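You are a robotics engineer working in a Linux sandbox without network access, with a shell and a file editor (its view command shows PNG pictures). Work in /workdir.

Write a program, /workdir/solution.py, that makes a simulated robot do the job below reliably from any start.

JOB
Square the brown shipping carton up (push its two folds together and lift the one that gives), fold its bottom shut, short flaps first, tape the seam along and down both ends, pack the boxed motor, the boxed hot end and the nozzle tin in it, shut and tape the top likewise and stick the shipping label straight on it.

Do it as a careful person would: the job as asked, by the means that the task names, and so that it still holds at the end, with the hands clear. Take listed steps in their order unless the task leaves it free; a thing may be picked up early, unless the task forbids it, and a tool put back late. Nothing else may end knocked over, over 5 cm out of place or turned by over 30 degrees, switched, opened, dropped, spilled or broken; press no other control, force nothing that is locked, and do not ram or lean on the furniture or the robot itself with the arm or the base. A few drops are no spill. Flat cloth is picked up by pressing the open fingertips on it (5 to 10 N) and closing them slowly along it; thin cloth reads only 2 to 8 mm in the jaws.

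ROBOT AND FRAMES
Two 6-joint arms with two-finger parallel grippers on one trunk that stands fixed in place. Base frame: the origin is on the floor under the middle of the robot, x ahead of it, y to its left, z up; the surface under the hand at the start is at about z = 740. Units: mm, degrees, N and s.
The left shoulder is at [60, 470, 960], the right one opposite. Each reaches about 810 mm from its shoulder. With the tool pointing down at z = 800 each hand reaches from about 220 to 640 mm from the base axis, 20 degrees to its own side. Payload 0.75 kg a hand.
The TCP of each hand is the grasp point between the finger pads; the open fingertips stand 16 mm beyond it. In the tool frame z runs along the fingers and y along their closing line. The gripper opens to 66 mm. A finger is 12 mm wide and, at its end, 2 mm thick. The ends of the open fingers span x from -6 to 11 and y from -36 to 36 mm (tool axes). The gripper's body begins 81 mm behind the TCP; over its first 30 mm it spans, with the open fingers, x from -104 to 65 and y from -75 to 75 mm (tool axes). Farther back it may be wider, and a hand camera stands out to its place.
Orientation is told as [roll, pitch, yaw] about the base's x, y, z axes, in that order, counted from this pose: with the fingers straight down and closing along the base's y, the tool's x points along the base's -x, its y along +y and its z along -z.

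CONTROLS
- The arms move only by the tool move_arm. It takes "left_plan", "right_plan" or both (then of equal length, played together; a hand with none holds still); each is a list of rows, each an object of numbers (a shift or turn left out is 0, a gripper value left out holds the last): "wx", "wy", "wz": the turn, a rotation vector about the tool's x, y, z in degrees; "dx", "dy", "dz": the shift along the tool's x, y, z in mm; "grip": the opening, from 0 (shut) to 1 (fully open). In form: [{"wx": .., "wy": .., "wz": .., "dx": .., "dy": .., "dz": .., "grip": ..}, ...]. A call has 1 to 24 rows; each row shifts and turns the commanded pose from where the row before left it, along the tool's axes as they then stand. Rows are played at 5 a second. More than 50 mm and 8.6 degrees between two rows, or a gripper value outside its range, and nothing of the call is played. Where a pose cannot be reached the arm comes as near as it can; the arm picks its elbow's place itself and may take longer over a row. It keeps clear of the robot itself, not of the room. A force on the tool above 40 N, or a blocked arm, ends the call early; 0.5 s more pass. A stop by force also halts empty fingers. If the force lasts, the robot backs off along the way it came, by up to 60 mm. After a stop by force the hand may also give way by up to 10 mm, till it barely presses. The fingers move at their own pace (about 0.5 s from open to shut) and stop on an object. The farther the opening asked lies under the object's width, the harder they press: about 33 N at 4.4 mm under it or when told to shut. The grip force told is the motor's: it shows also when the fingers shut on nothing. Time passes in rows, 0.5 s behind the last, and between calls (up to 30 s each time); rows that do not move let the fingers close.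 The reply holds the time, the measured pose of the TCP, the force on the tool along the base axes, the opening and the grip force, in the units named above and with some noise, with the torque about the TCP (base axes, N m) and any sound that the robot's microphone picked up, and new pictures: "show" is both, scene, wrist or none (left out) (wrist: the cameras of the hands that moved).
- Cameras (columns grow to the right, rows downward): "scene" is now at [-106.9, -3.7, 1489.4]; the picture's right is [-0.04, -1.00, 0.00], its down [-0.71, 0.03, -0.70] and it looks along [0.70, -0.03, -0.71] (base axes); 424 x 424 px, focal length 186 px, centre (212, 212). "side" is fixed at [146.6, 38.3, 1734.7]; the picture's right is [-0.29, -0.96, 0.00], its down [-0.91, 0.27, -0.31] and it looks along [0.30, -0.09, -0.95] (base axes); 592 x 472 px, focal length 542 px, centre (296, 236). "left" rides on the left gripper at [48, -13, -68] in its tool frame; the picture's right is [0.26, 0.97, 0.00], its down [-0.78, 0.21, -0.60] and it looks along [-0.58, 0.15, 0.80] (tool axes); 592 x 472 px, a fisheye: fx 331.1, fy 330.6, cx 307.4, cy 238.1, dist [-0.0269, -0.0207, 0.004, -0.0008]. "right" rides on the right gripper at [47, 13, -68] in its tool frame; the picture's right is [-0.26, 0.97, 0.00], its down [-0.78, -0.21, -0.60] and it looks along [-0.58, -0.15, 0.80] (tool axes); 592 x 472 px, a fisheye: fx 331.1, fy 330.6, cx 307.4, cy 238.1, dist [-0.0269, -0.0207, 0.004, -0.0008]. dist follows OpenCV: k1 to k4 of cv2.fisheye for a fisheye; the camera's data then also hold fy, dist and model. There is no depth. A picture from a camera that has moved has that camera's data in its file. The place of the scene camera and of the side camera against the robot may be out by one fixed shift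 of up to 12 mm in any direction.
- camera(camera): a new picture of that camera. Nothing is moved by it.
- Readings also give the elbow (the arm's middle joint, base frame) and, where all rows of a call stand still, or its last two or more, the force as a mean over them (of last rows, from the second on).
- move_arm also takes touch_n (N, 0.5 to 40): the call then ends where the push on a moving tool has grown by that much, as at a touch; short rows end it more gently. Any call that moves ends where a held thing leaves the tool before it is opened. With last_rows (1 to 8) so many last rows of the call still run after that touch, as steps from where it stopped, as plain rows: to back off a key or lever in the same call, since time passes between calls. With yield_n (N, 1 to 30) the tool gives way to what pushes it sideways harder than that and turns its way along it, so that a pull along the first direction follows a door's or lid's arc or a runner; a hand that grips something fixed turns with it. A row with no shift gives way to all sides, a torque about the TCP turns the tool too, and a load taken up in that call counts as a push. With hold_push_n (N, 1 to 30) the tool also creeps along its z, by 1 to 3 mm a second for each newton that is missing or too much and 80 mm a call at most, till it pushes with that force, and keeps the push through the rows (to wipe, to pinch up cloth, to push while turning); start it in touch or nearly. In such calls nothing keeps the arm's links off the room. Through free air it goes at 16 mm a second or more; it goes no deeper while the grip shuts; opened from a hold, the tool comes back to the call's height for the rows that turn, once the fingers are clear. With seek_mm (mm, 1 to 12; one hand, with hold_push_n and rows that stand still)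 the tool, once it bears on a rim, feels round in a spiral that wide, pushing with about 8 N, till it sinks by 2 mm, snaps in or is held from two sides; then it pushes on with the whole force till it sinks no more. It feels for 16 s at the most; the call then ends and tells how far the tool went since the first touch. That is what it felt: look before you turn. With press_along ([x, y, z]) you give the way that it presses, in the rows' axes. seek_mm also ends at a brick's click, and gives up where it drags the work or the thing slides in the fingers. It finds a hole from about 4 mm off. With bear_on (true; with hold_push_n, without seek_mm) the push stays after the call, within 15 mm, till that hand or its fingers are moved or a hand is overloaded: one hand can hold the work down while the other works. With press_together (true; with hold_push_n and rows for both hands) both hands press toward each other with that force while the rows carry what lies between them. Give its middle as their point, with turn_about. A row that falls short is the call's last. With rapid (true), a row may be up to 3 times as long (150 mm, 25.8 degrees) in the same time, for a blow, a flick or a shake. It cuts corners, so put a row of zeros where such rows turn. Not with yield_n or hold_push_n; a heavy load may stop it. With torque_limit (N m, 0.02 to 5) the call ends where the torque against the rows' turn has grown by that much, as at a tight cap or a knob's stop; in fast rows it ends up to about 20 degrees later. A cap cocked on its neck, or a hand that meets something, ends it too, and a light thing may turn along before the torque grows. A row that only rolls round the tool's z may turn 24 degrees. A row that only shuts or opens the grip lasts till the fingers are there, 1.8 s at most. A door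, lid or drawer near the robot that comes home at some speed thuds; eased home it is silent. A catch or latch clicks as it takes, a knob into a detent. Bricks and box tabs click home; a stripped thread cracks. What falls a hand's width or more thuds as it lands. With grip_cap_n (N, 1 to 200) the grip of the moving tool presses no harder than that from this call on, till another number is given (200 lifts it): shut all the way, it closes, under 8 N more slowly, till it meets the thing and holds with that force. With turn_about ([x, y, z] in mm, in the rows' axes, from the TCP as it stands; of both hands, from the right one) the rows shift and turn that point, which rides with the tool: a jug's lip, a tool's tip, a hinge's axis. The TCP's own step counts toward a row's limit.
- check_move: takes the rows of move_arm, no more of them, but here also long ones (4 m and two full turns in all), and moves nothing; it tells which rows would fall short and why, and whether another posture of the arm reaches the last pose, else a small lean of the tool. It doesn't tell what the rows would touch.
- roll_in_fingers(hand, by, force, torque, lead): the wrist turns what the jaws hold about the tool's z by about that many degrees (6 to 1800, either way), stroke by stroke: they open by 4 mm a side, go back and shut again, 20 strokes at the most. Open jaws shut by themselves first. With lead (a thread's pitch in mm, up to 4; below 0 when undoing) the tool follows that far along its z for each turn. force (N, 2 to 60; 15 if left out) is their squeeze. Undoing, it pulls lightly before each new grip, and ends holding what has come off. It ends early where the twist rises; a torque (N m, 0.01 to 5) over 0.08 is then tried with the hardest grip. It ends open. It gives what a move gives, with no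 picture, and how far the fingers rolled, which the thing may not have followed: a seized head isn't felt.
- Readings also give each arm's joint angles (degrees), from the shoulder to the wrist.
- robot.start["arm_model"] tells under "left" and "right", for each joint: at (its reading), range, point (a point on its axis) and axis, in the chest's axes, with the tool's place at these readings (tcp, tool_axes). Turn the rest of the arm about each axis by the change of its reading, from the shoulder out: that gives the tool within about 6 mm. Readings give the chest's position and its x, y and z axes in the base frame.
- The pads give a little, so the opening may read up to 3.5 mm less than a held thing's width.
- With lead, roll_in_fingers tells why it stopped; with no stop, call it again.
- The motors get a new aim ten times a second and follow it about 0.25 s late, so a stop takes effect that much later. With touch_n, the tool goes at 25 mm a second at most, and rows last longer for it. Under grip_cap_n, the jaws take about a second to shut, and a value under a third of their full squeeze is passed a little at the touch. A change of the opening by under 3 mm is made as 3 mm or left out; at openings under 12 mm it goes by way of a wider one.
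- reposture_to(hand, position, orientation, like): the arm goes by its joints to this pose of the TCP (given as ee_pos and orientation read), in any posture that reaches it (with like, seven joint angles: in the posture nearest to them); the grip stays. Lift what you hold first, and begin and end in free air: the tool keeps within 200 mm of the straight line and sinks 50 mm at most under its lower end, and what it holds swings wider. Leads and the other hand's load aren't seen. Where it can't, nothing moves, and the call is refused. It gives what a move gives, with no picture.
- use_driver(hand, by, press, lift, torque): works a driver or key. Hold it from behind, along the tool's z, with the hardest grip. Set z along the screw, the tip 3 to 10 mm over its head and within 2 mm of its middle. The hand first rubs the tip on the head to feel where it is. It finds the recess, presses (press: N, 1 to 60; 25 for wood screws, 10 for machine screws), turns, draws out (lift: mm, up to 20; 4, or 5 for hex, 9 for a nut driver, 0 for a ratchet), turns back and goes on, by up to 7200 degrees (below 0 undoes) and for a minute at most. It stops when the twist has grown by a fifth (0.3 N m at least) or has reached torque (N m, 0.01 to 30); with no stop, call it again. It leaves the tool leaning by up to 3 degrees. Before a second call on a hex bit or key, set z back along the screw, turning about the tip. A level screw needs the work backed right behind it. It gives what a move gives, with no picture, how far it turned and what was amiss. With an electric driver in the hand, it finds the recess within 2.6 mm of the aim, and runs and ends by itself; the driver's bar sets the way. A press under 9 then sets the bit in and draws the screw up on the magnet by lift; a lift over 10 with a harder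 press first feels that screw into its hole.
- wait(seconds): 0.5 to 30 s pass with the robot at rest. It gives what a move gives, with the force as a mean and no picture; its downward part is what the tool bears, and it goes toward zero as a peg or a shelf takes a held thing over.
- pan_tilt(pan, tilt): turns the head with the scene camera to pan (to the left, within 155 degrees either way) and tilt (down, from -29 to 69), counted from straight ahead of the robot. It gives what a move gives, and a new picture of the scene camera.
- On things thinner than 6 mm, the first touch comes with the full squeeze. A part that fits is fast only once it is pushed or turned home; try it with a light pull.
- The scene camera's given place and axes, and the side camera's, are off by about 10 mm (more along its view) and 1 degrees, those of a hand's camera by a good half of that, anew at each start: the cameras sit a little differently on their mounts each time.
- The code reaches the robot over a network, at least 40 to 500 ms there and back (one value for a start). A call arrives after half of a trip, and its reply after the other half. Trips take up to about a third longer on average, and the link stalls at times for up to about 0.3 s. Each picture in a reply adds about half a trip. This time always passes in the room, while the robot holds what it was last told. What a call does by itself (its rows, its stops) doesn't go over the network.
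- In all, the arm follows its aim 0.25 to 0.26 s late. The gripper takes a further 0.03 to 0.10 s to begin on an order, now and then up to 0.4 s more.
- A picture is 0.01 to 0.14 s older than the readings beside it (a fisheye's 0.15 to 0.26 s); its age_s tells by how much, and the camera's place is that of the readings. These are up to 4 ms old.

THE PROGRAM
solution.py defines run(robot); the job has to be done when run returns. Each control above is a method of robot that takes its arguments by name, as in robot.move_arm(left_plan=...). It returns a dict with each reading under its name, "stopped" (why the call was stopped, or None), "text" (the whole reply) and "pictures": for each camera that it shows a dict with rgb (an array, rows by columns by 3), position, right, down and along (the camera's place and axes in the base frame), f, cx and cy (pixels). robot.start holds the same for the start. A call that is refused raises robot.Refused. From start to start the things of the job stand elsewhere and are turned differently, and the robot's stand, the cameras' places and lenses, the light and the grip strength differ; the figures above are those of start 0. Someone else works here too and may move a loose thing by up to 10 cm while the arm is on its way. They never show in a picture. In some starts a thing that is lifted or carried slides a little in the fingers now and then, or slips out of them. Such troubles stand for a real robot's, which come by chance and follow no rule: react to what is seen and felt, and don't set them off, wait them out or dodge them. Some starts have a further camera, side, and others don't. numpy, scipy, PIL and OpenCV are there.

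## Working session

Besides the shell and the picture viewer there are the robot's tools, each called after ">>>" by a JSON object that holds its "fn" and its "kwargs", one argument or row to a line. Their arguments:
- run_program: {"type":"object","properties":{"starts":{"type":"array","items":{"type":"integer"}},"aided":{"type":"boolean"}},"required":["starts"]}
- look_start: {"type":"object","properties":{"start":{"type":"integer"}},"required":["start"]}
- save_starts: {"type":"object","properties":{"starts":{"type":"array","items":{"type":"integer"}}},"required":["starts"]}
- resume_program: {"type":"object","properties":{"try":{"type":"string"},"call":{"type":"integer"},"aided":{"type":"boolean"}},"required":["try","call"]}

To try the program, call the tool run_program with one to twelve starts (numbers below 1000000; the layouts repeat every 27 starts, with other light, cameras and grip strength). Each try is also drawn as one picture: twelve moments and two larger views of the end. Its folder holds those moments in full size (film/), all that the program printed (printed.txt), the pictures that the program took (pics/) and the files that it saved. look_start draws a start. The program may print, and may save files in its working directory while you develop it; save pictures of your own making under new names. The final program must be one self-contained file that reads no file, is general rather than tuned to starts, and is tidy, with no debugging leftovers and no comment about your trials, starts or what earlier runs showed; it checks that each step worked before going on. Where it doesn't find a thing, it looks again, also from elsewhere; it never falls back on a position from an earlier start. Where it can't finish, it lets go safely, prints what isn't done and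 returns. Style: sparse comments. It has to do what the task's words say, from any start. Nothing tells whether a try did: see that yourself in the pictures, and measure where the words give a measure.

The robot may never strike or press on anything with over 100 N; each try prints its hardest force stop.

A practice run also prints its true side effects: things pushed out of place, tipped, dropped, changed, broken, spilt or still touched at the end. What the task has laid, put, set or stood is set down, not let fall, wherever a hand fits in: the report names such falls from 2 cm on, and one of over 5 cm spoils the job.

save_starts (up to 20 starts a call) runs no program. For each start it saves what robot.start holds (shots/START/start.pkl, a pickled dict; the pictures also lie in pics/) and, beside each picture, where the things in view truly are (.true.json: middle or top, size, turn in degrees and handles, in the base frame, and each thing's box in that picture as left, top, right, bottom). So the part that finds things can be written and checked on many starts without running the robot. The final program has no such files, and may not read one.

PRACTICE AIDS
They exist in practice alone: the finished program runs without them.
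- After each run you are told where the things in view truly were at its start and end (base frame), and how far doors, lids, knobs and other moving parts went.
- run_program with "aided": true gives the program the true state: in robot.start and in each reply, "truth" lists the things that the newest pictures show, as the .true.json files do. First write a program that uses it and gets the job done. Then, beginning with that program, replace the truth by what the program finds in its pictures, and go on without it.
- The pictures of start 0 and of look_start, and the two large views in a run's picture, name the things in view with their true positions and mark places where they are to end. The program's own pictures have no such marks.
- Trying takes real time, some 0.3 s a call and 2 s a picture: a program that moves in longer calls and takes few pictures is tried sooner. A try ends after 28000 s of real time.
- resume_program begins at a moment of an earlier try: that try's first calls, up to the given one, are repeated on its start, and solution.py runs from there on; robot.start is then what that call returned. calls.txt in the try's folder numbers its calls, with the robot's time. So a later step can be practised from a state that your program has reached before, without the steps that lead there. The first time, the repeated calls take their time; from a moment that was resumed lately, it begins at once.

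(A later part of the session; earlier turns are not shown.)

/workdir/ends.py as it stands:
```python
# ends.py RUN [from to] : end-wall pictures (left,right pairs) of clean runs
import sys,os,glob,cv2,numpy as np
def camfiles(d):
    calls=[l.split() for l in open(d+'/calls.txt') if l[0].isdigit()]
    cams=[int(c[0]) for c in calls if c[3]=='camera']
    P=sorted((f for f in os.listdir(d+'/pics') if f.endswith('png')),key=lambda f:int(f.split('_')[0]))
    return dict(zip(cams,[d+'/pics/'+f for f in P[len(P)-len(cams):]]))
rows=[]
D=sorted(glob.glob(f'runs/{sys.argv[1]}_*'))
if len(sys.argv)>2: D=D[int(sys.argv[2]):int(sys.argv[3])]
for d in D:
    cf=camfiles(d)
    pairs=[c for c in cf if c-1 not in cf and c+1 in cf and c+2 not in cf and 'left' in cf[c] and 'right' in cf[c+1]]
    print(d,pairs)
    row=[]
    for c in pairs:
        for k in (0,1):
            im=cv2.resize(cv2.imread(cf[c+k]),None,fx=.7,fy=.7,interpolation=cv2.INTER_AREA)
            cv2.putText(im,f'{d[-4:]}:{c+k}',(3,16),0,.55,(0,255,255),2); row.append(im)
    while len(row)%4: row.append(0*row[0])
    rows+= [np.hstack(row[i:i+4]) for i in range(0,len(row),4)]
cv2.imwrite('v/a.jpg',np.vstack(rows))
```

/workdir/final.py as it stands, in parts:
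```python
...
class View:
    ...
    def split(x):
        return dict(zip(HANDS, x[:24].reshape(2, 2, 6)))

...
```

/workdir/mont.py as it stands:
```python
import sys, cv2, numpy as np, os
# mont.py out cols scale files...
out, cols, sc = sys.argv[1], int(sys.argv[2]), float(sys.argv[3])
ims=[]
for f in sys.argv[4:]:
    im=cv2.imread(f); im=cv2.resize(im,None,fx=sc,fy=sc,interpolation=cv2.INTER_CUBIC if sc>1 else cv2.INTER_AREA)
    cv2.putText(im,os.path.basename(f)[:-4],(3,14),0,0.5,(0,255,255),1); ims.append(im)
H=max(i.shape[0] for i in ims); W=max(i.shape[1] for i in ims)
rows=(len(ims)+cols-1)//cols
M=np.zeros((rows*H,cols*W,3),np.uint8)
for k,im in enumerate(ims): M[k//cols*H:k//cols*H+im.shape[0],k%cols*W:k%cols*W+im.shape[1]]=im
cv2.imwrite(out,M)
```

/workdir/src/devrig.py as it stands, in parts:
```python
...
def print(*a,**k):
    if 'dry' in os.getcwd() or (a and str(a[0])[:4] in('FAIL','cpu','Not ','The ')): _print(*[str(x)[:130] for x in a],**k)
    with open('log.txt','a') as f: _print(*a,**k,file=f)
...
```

View /workdir/v/a.jpg

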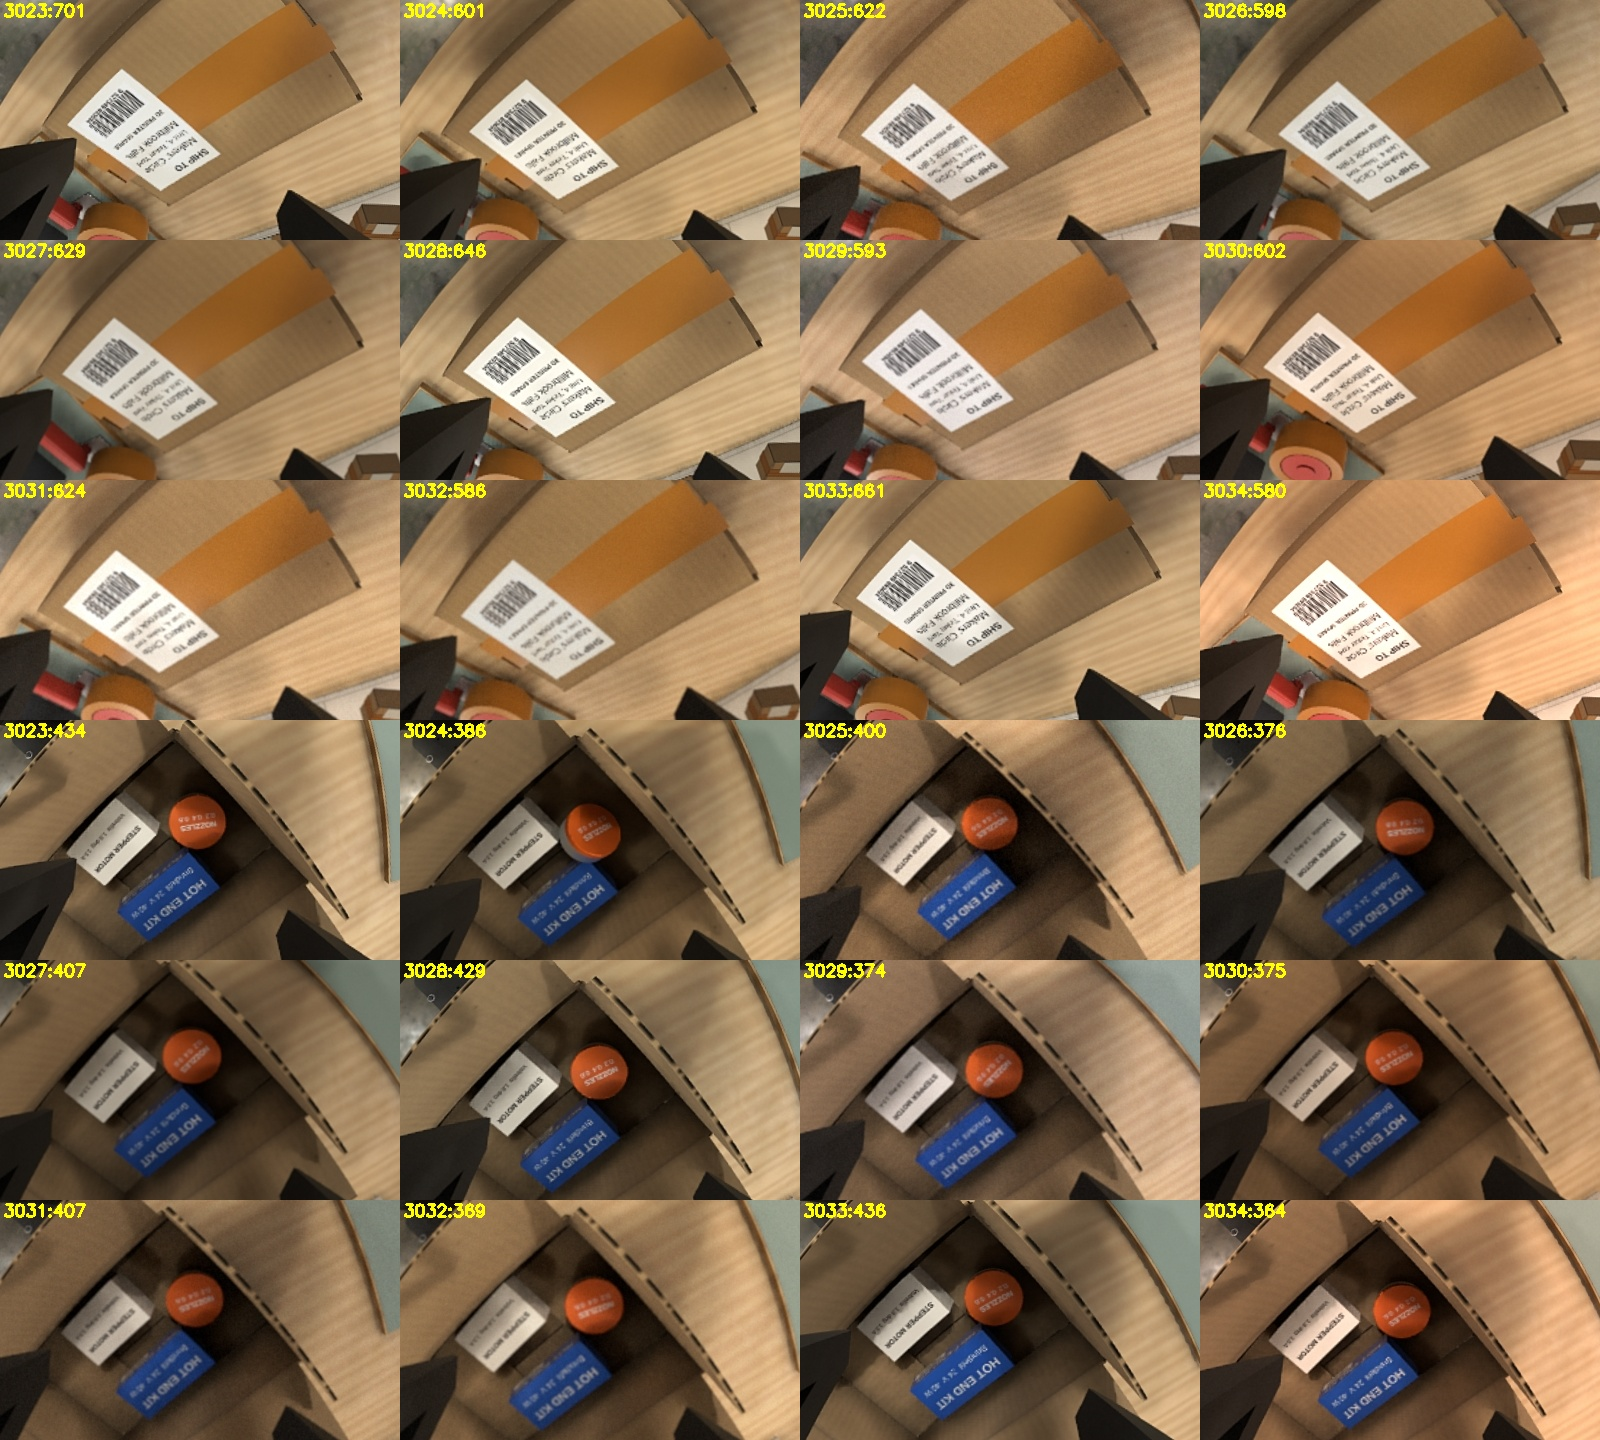

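View /workdir/v/e0.jpg

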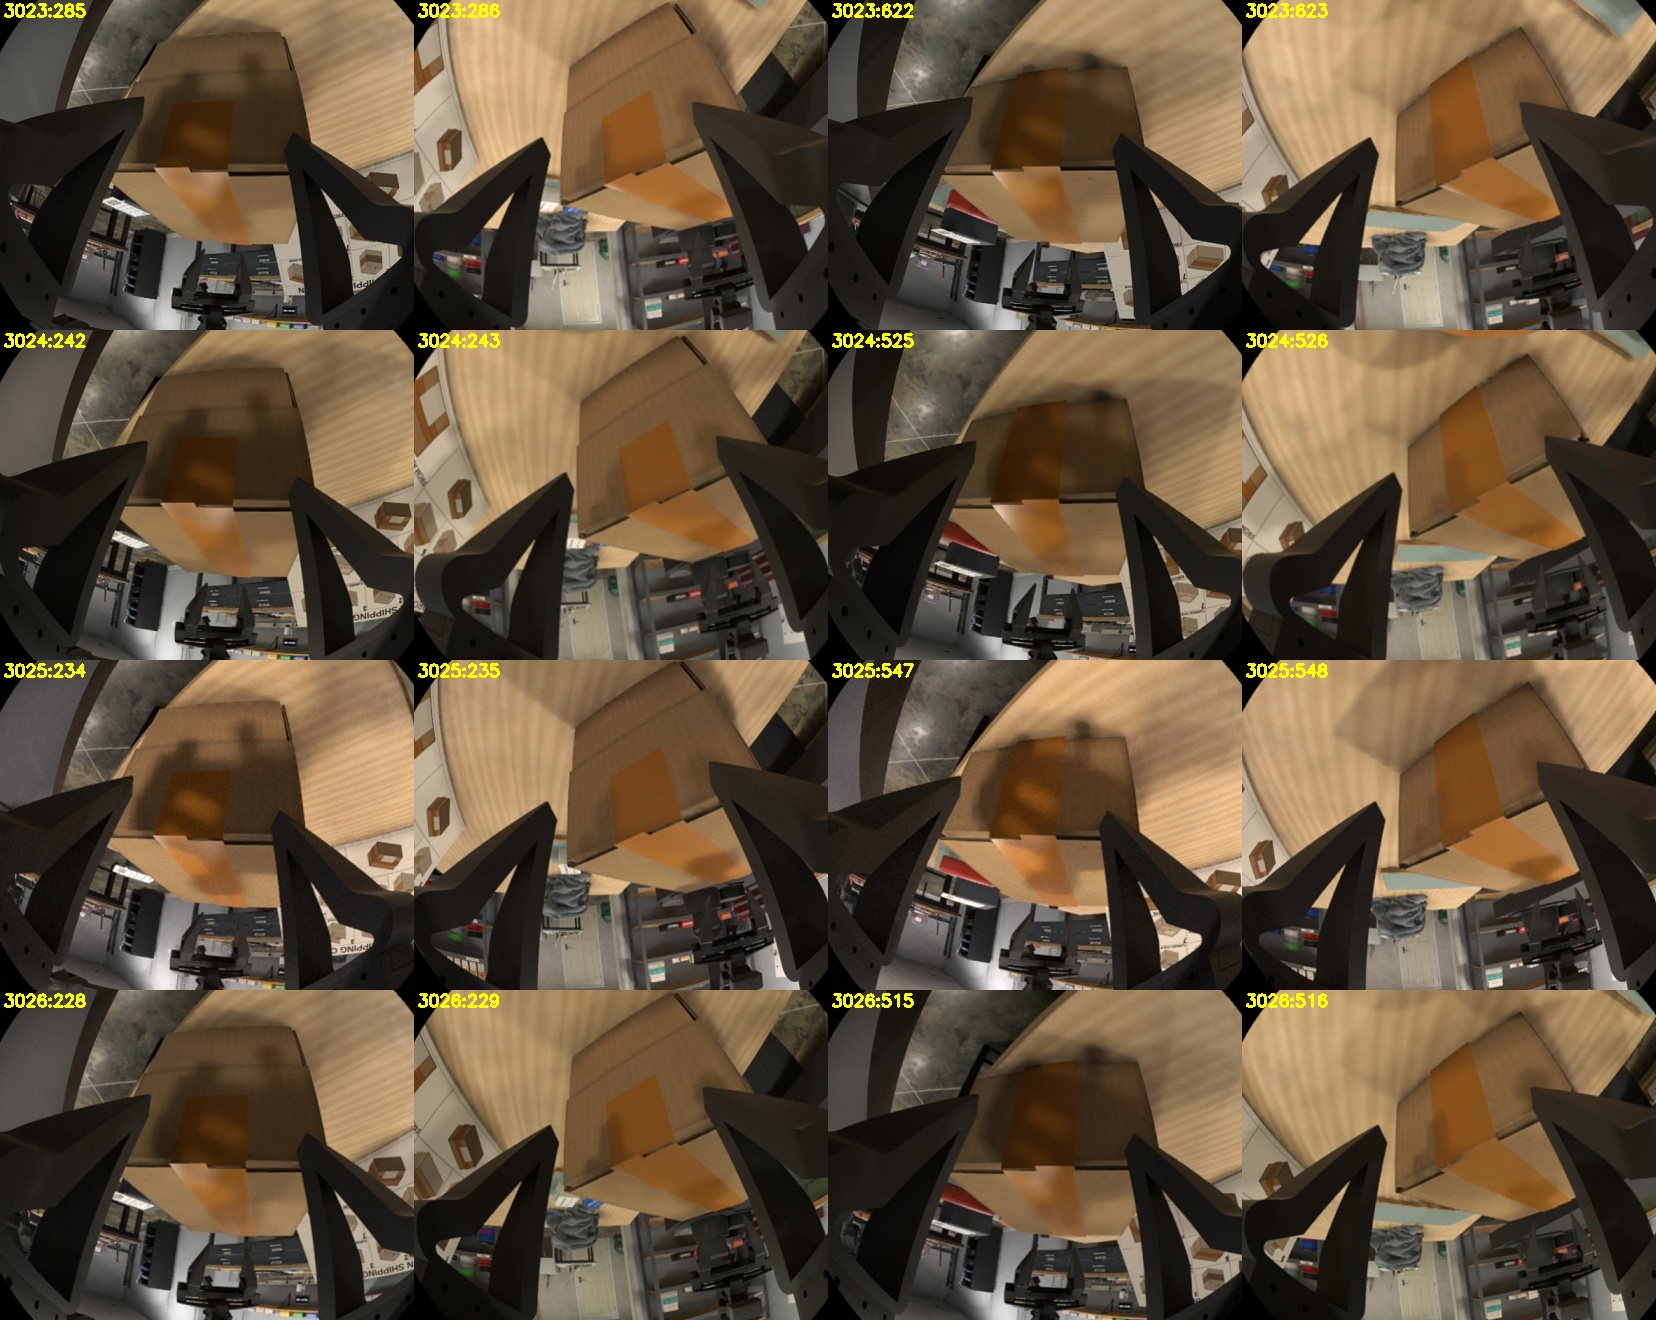

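View /workdir/v/e1.jpg

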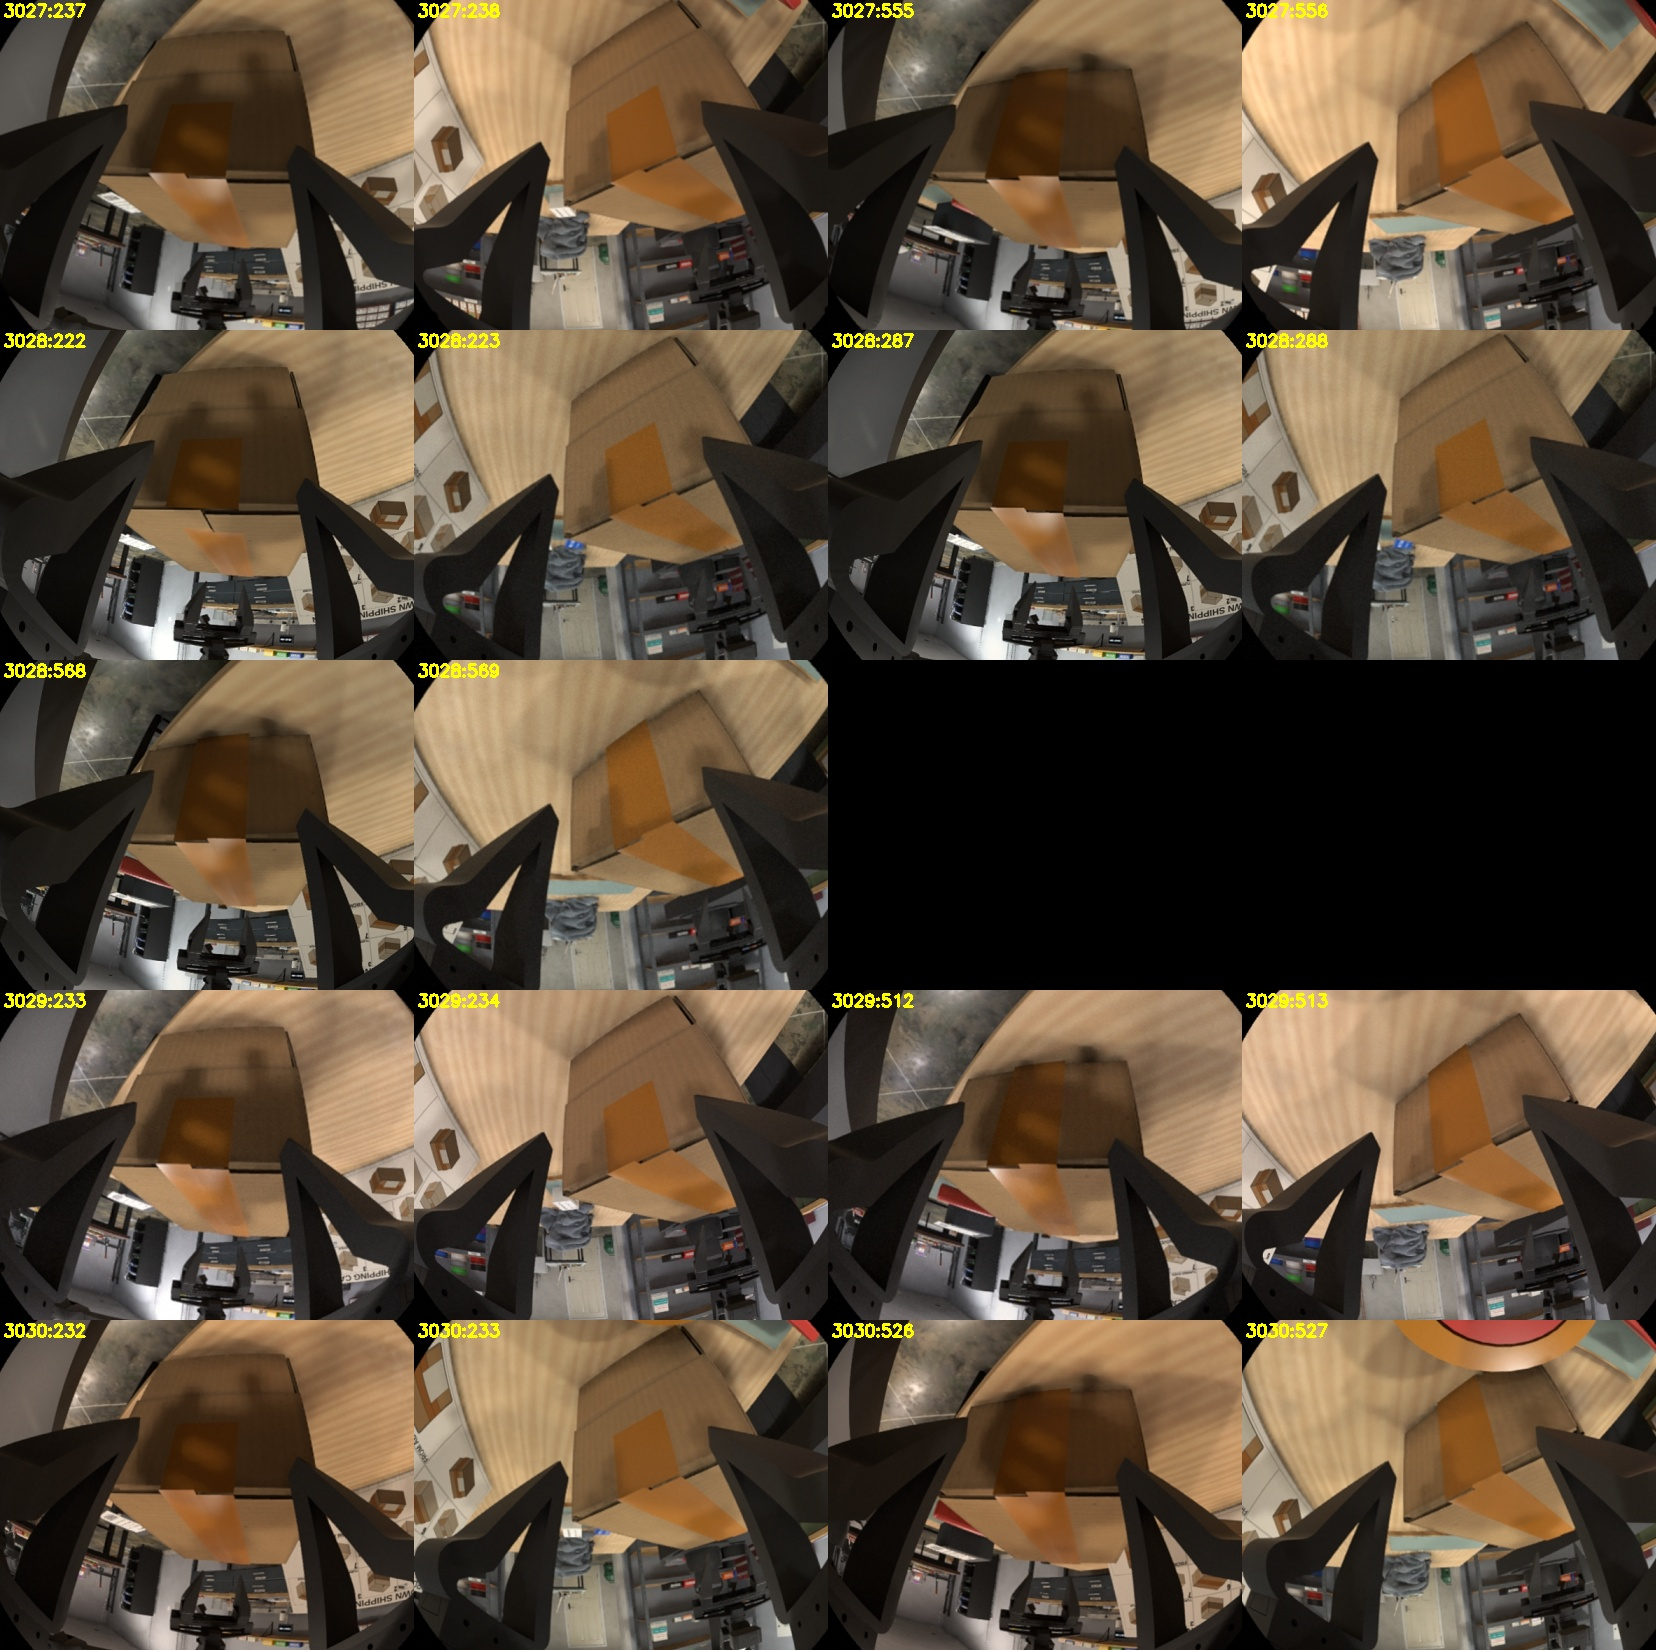

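View /workdir/v/e2.jpg

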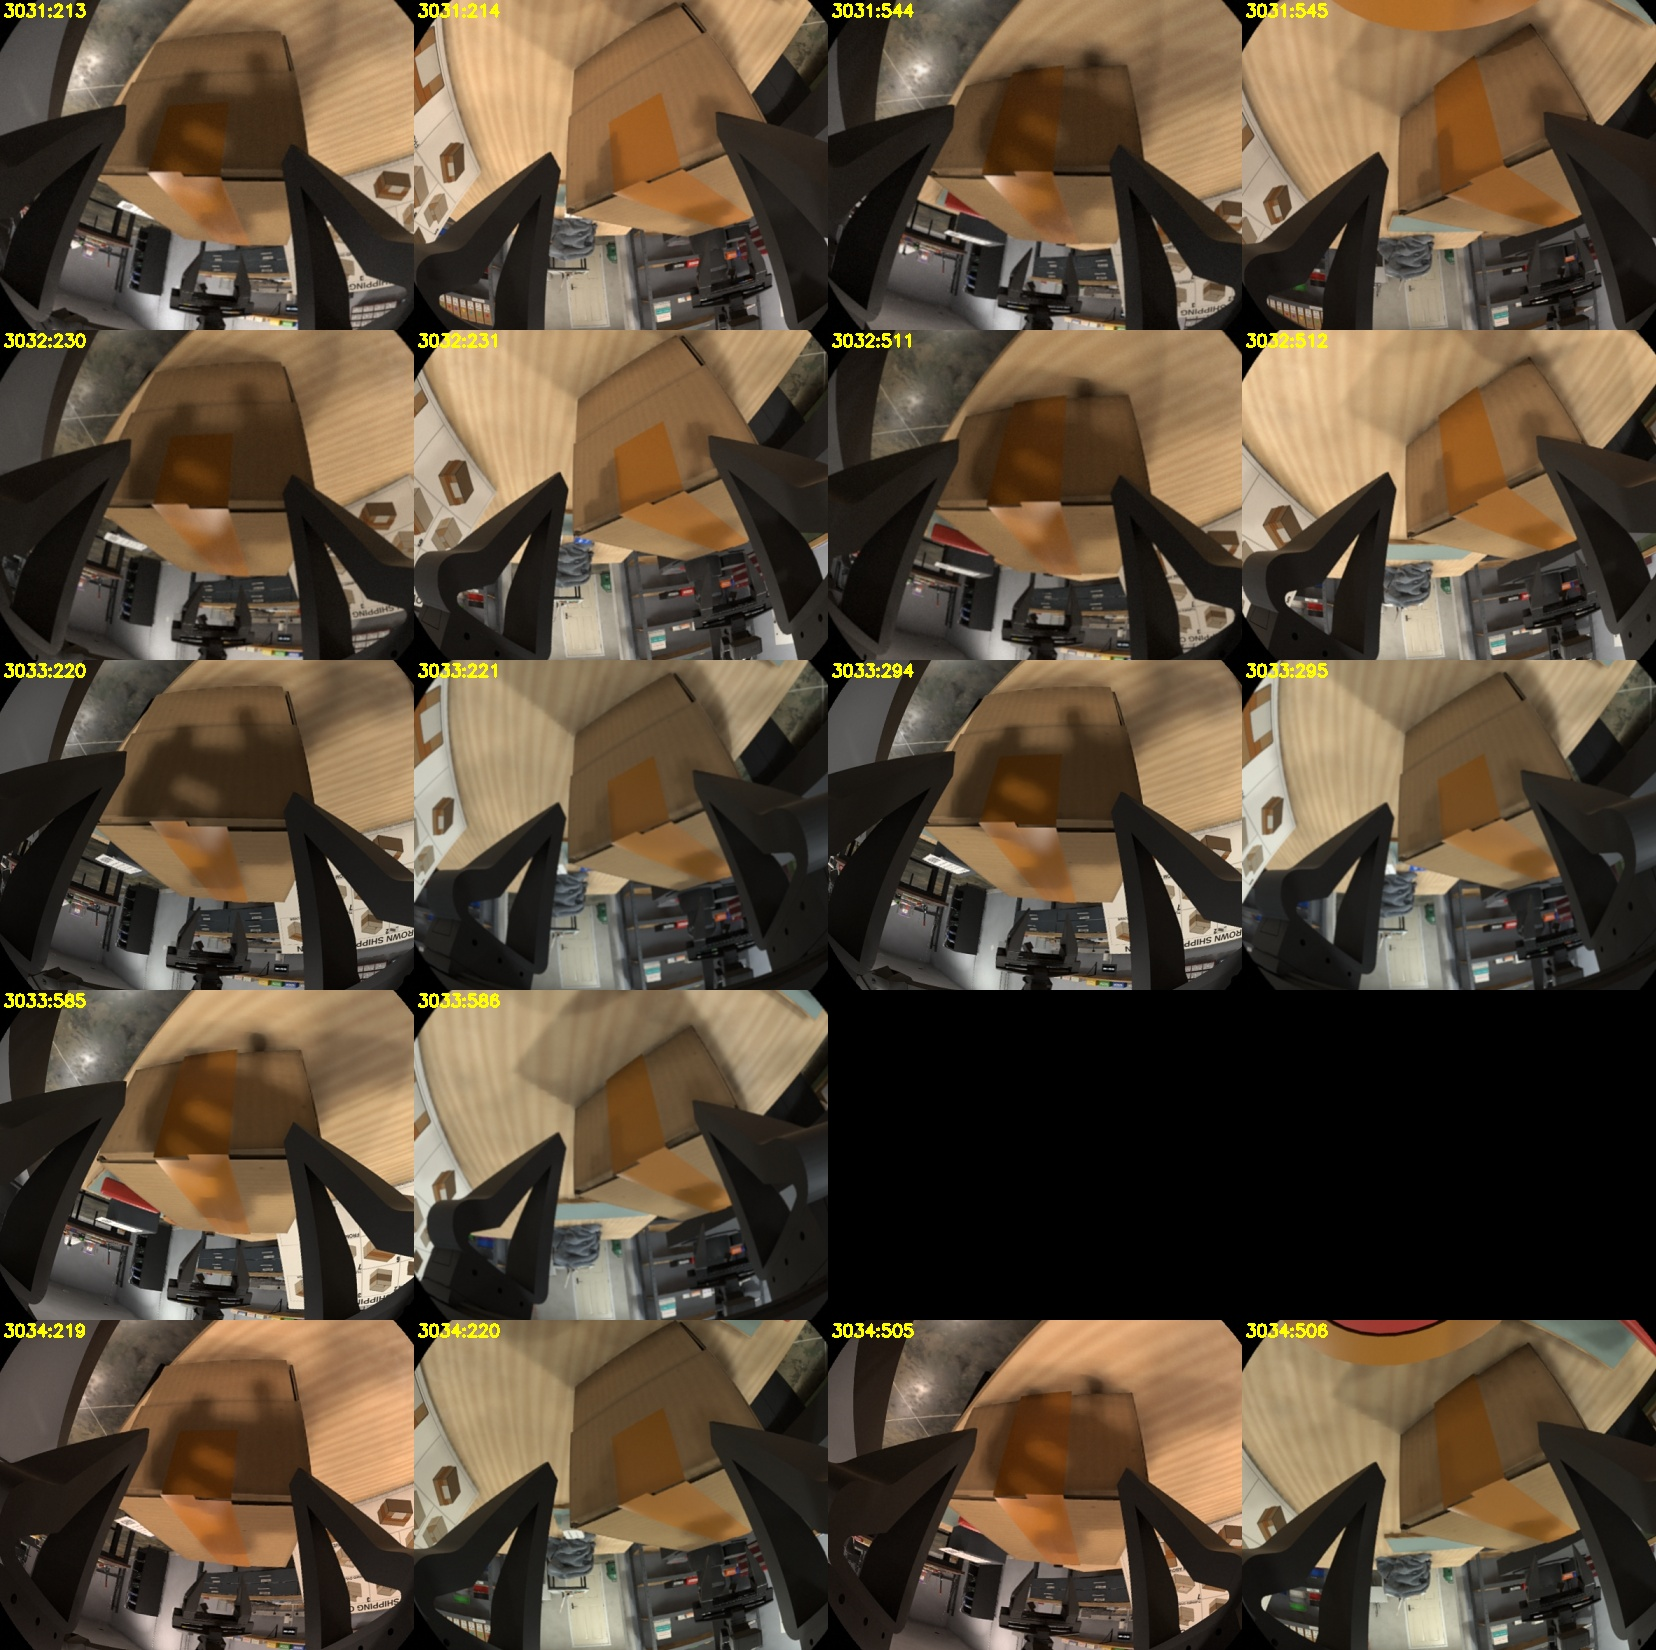

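```bash
cd /workdir && cat > seq.py <<'E'
import sys,os,glob
exec(open('ends.py').read().split('rows=[]')[0].split('\n',1)[1])
for s in sys.argv[1:]:
    d='runs/'+s; cf=camfiles(d); calls=[l.split() for l in open(d+'/calls.txt') if l[0].isdigit()]
    o=''; m=0
    for c in calls:
        n=int(c[0])
        if n in cf:
            if m: o+=f' {m}m [{n}]'; m=0
            o+=cf[n].split('_')[-1][0].upper()
        elif c[3]=='move_arm': m+=1
    print(s,o,'\n')
E
./py seq.py 118_start3034 118_start3031 118_start3023 118_start3027 118_start3025
```

```text
118_start3034  12m [15]S 2m [18]LRS 1m [23]LS 1m [26]RS 6m [35]LRS 35m [73]LRS 8m [84]LRS 13m [100]LRS 26m [129]LRS 6m [139]LRS 5m [148]LRS 6m [157]LRS 1m [161]RS 5m [168]R 2m [171]R 5m [177]LRS 1m [182]LS 31m [215]LRS 1m [219]LR 1m [222]LRS 6m [232]LRS 6m [241]LRS 9m [254]LRS 14m [271]LRS 4m [279]LRS 1m [283]LS 4m [289]L 2m [292]L 11m [305]LS 1m [310]LRS 1m [314]LS 3m [319]L 2m [322]L 11m [335]LS 1m [338]LRS 1m [343]LS 5m [350]L 2m [353]L 9m [364]LS 1m [367]LRS 11m [381]LRS 26m [410]LRS 6m [419]LRS 5m [427]LRS 6m [436]LRS 1m [440]RS 4m [446]R 2m [449]R 5m [455]LRS 7m [465]LRS 1m [470]LS 29m [501]LRS 1m [505]LR 1m [509]LRS 6m [519]LRS 6m [529]LRS 1m [533]RS 12m [547]LS 9m [559]LS 14m [576]LRS 1m [580]LS 

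118_start3031  12m [15]S 2m [18]LRS 1m [22]LS 1m [25]RS 6m [34]LRS 30m [67]LRS 8m [78]LRS 9m [90]LRS 23m [116]LRS 6m [125]LRS 5m [133]LRS 6m [142]LRS 1m [146]RS 4m [152]R 2m [155]R 5m [161]LRS 7m [171]LRS 1m [175]LS 32m [209]LRS 1m [213]LR 1m [216]LRS 6m [226]LRS 6m [235]LRS 9m [247]LRS 14m [265]LRS 4m [273]LRS 1m [278]LS 4m [284]L 2m [287]L 11m [300]LS 1m [303]LRS 1m [307]LS 4m [313]L 2m [316]L 15m [333]LRS 1m [337]LS 5m [344]L 2m [347]L 11m [359]LS 1m [363]LRS 1m [367]LS 4m [373]L 9m [383]LRS 1m [387]LS 5m [394]L 2m [397]L 8m [407]LS 1m [411]LRS 10m [426]LRS 25m [454]LRS 6m [463]LRS 8m [474]LRS 6m [483]LRS 1m [487]RS 4m [493]R 2m [496]R 5m [502]LRS 1m [506]LS 32m [540]LRS 1m [544]LR 1m [547]LRS 6m [556]LRS 6m [565]LRS 1m [570]RS 9m [581]LS 2m [585]LS 2m [589]LS 9m [601]LS 17m [620]LRS 1m [624]LS 

118_start3023  12m [15]S 2m [18]LRS 1m [22]LS 1m [26]RS 6m [35]LRS 29m [67]LRS 6m [77]LRS 34m [115]LRS 9m [127]LRS 14m [144]LRS 28m [175]LRS 6m [184]LRS 7m [195]LRS 6m [205]LRS 1m [210]RS 6m [218]R 1m [220]R 2m [223]R 2m [226]R 5m [232]LRS 7m [242]LRS 1m [247]LS 32m [281]LRS 1m [285]LR 1m [288]LRS 6m [299]LRS 6m [309]LRS 9m [322]LRS 14m [340]LRS 4m [348]LRS 1m [352]LS 5m [359]L 2m [362]L 11m [375]LS 1m [380]LRS 1m [384]LS 5m [391]L 2m [394]L 11m [407]LS 1m [411]LRS 1m [415]LS 4m [421]L 2m [424]L 8m [434]LS 1m [439]LRS 12m [456]LRS 29m [488]LRS 6m [498]LRS 8m [511]LRS 6m [521]LRS 1m [525]RS 5m [532]R 2m [535]R 11m [548]LRS 1m [553]RS 6m [561]R 2m [564]R 5m [570]LRS 7m [580]LRS 1m [584]LS 32m [618]LRS 1m [622]LR 1m [625]LRS 6m [634]LRS 6m [644]LRS 1m [648]RS 12m [662]LS 12m [677]LS 16m [697]LRS 1m [701]LS 

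118_start3027  12m [15]S 2m [18]LRS 1m [22]LS 1m [25]RS 6m [35]LRS 33m [72]LRS 10m [86]LRS 12m [103]LRS 28m [134]LRS 6m [144]LRS 8m [156]LRS 6m [166]LRS 1m [170]RS 4m [176]R 2m [179]R 5m [185]LRS 7m [195]LRS 1m [200]LS 31m [233]LRS 1m [237]LR 1m [241]LRS 6m [251]LRS 6m [261]LRS 9m [274]LRS 12m [290]LRS 4m [298]LRS 1m [303]LS 5m [310]L 2m [313]L 10m [325]LS 1m [329]LRS 1m [333]LS 4m [339]L 2m [342]L 10m [354]LRS 1m [358]LS 5m [365]L 2m [368]L 11m [380]LS 1m [384]LRS 1m [388]LS 4m [394]L 2m [397]L 9m [407]LS 1m [411]LRS 12m [427]LRS 25m [455]LRS 6m [464]LRS 6m [474]LRS 6m [483]LRS 1m [487]RS 5m [494]R 2m [497]R 5m [503]LRS 7m [513]LRS 1m [517]LS 31m [551]LRS 1m [555]LR 1m [559]LRS 6m [569]LRS 6m [579]LRS 1m [583]RS 8m [593]LS 12m [608]LS 14m [625]LRS 1m [629]LS 

118_start3025  12m [15]S 2m [18]LRS 1m [22]LS 1m [25]RS 6m [35]LRS 36m [75]LRS 9m [88]LRS 14m [105]LRS 25m [133]LRS 6m [143]LRS 7m [153]LRS 6m [162]LRS 1m [166]RS 5m [173]R 2m [176]R 5m [182]LRS 7m [192]LRS 1m [197]LS 31m [230]LRS 1m [234]LR 1m [237]LRS 6m [246]LRS 6m [255]LRS 9m [267]LRS 12m [282]LRS 4m [289]LRS 1m [294]LS 4m [300]L 2m [303]L 10m [315]LS 1m [319]LRS 1m [324]LS 5m [331]L 9m [341]LRS 1m [346]LS 5m [353]L 2m [356]L 11m [369]LS 1m [374]LRS 1m [378]LS 5m [385]L 2m [388]L 11m [400]LS 1m [404]LRS 13m [421]LRS 27m [451]LRS 6m [460]LRS 5m [469]LRS 6m [479]LRS 1m [483]RS 3m [488]R 2m [491]R 5m [497]LRS 7m [507]LRS 1m [511]LS 30m [543]LRS 1m [547]LR 1m [550]LRS 6m [559]LRS 6m [568]LRS 1m [573]RS 11m [586]LS 9m [598]LS 17m [618]LRS 1m [622]LS 
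```

```bash
cd /workdir && cat > pc.py <<'E'
import sys,os,glob
exec(open('ends.py').read().split('rows=[]')[0].split('\n',1)[1])
cf=camfiles('runs/'+sys.argv[1]); print(*[cf[int(c)] for c in sys.argv[2:]])
E
./py mont.py v/a.jpg 5 0.6 $(./py pc.py 118_start3031 307 316 333 335 337 367 373 383 387 397) $(./py pc.py 118_start3027 333 342 354 356 358) $(./py pc.py 118_start3025 324 331 341 343 346) $(./py pc.py 118_start3023 67 69 77 79 115 532 535 548 550 553); for r in "3031 316,334" "3031 287,301" "3031 373,384" "3027 342,355"; do set -- $r; sed -n ${2}p runs/118_start$1/calls.txt | awk '{printf "%s:%s(%.1f) ", $1, substr($4,1,1), $2-p; p=$2} END {print ""}'; done
```

```text
316:c(741.3) 317:m(1.9) 318:m(2.0) 319:m(1.2) 320:m(1.5) 321:m(1.8) 322:m(2.4) 323:m(2.3) 324:m(0.8) 325:m(2.2) 326:m(2.7) 327:m(1.2) 328:m(1.4) 329:m(1.9) 330:m(2.2) 331:m(2.8) 332:r(0.9) 333:c(0.1) 334:c(0.2) 
287:c(689.8) 288:m(1.9) 289:m(3.9) 290:m(2.0) 291:m(0.9) 292:m(0.8) 293:m(1.0) 294:m(2.6) 295:m(1.6) 296:m(2.4) 297:m(1.2) 298:m(2.3) 299:r(0.8) 300:c(0.1) 301:c(0.2) 
373:c(848.0) 374:m(1.5) 375:m(1.5) 376:m(1.8) 377:m(2.1) 378:m(1.2) 379:m(1.4) 380:m(1.9) 381:m(2.4) 382:m(2.4) 383:c(0.2) 384:c(0.2) 
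342:c(753.7) 343:m(3.5) 344:m(1.2) 345:m(1.4) 346:m(1.8) 347:m(2.3) 348:m(1.2) 349:m(1.4) 350:m(1.9) 351:m(2.4) 352:m(2.6) 353:r(0.9) 354:c(0.1) 355:c(0.2) 
```

View /workdir/v/a.jpg

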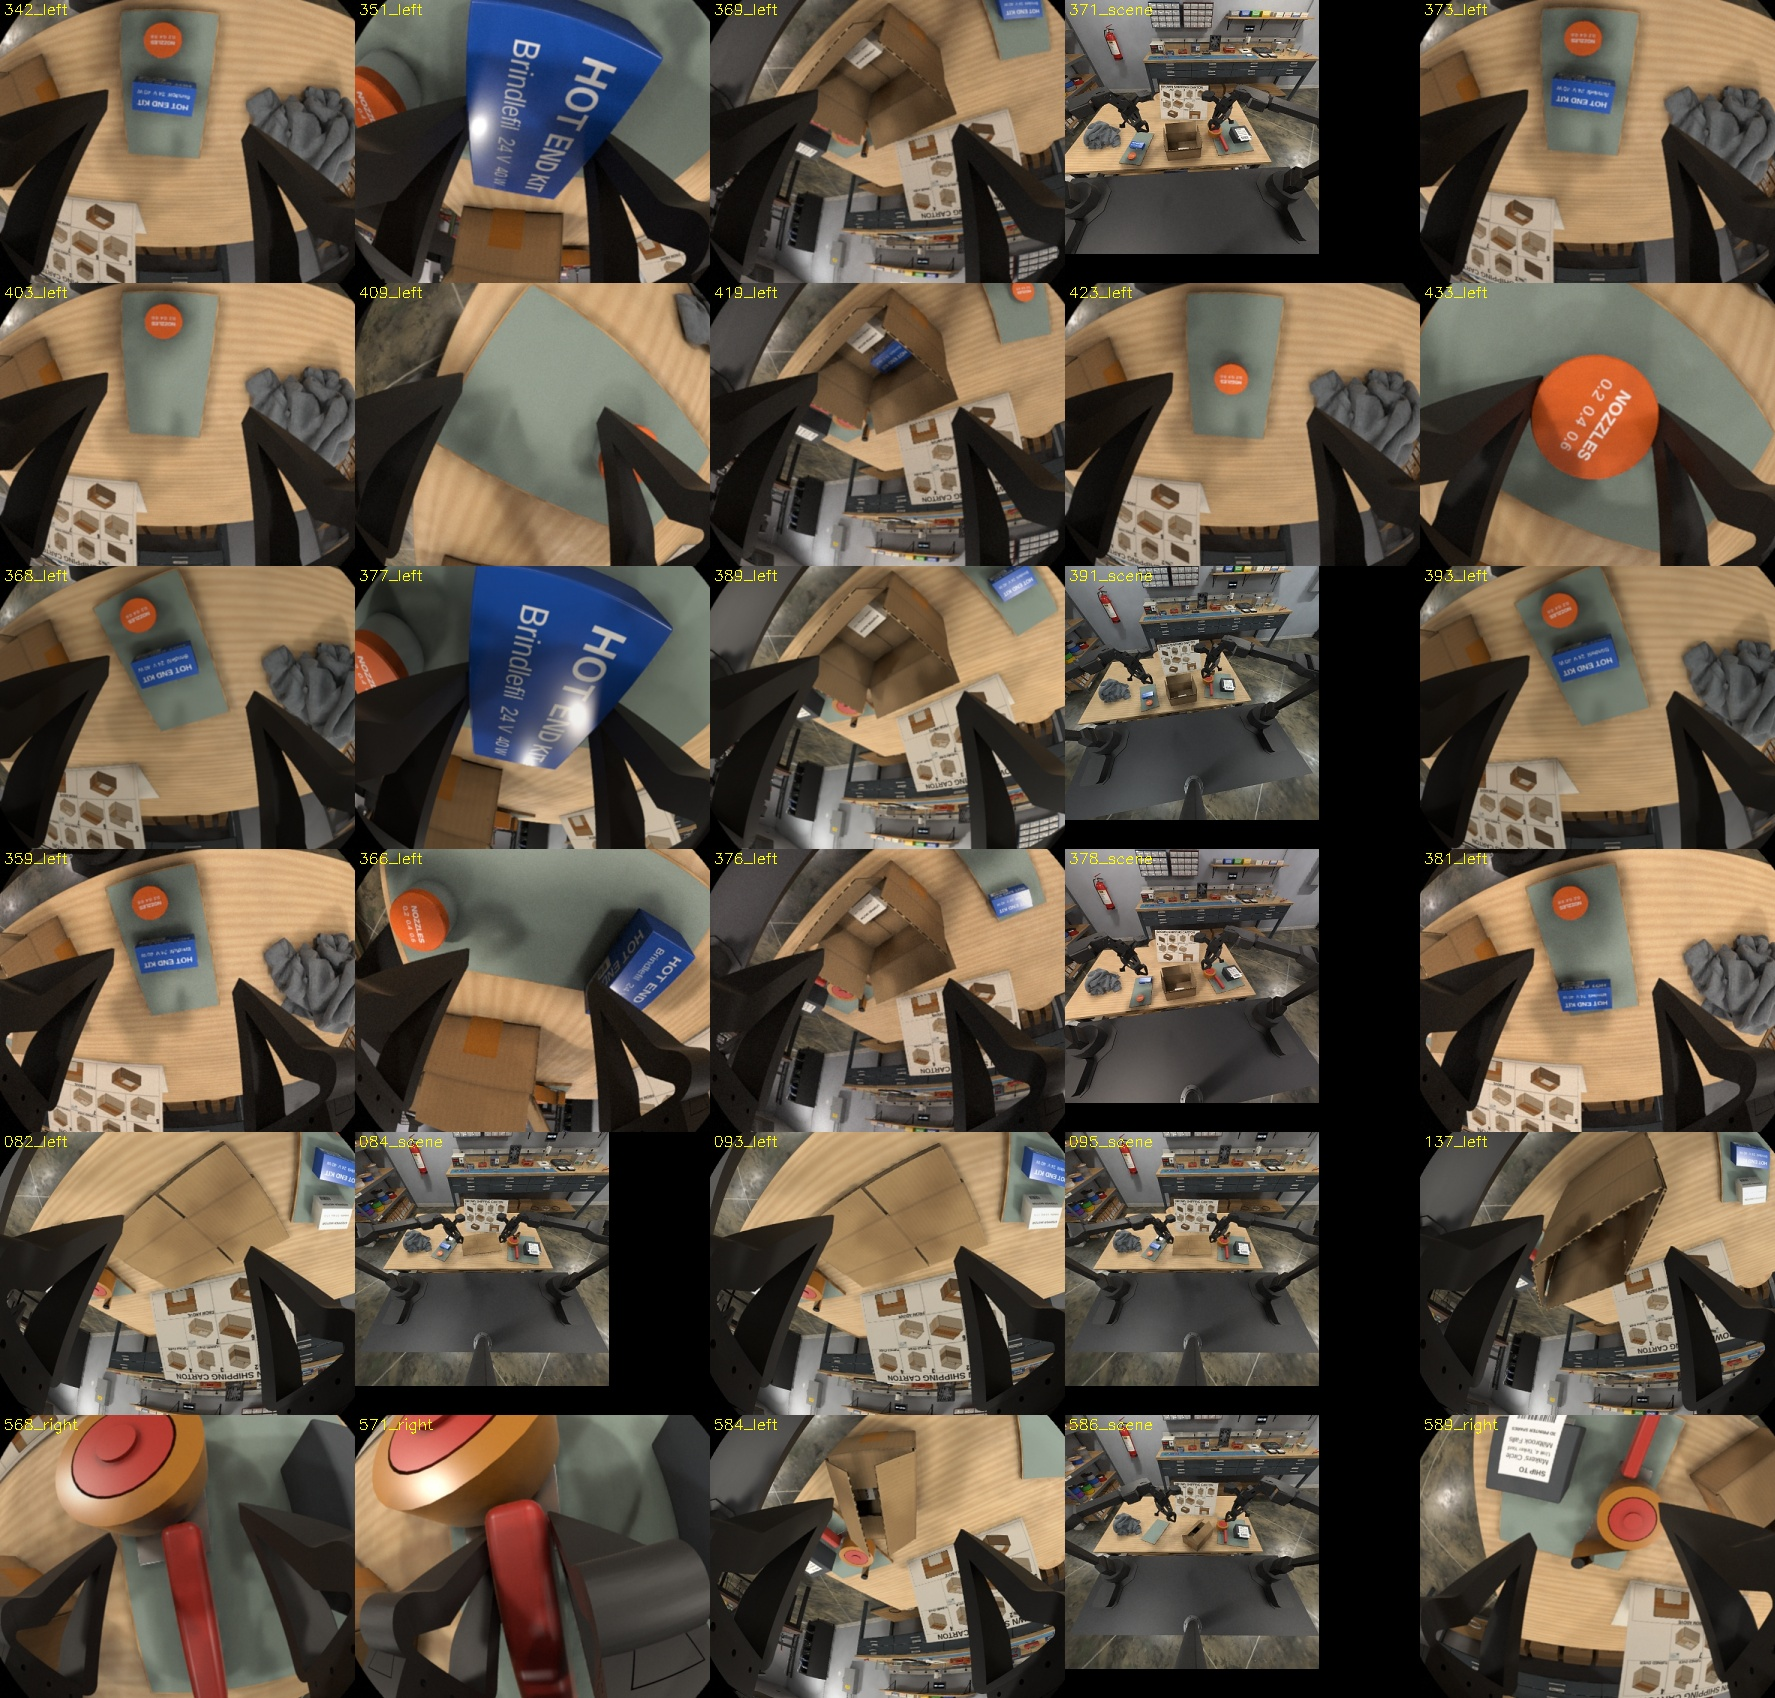

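```bash
cd /workdir && cmp solution.py final_118.py && echo same && python3 -m py_compile solution.py && wc -l solution.py && grep -nE "open\(|pickle|truth|imwrite|\.save\(|np\.load" solution.py | head -20; grep -nE "#" solution.py | wc -l; grep -niE "#.*(start [0-9]|trial|try [0-9]|earlier run|debug)" solution.py | head
```

```text
same
1400 solution.py
14
```

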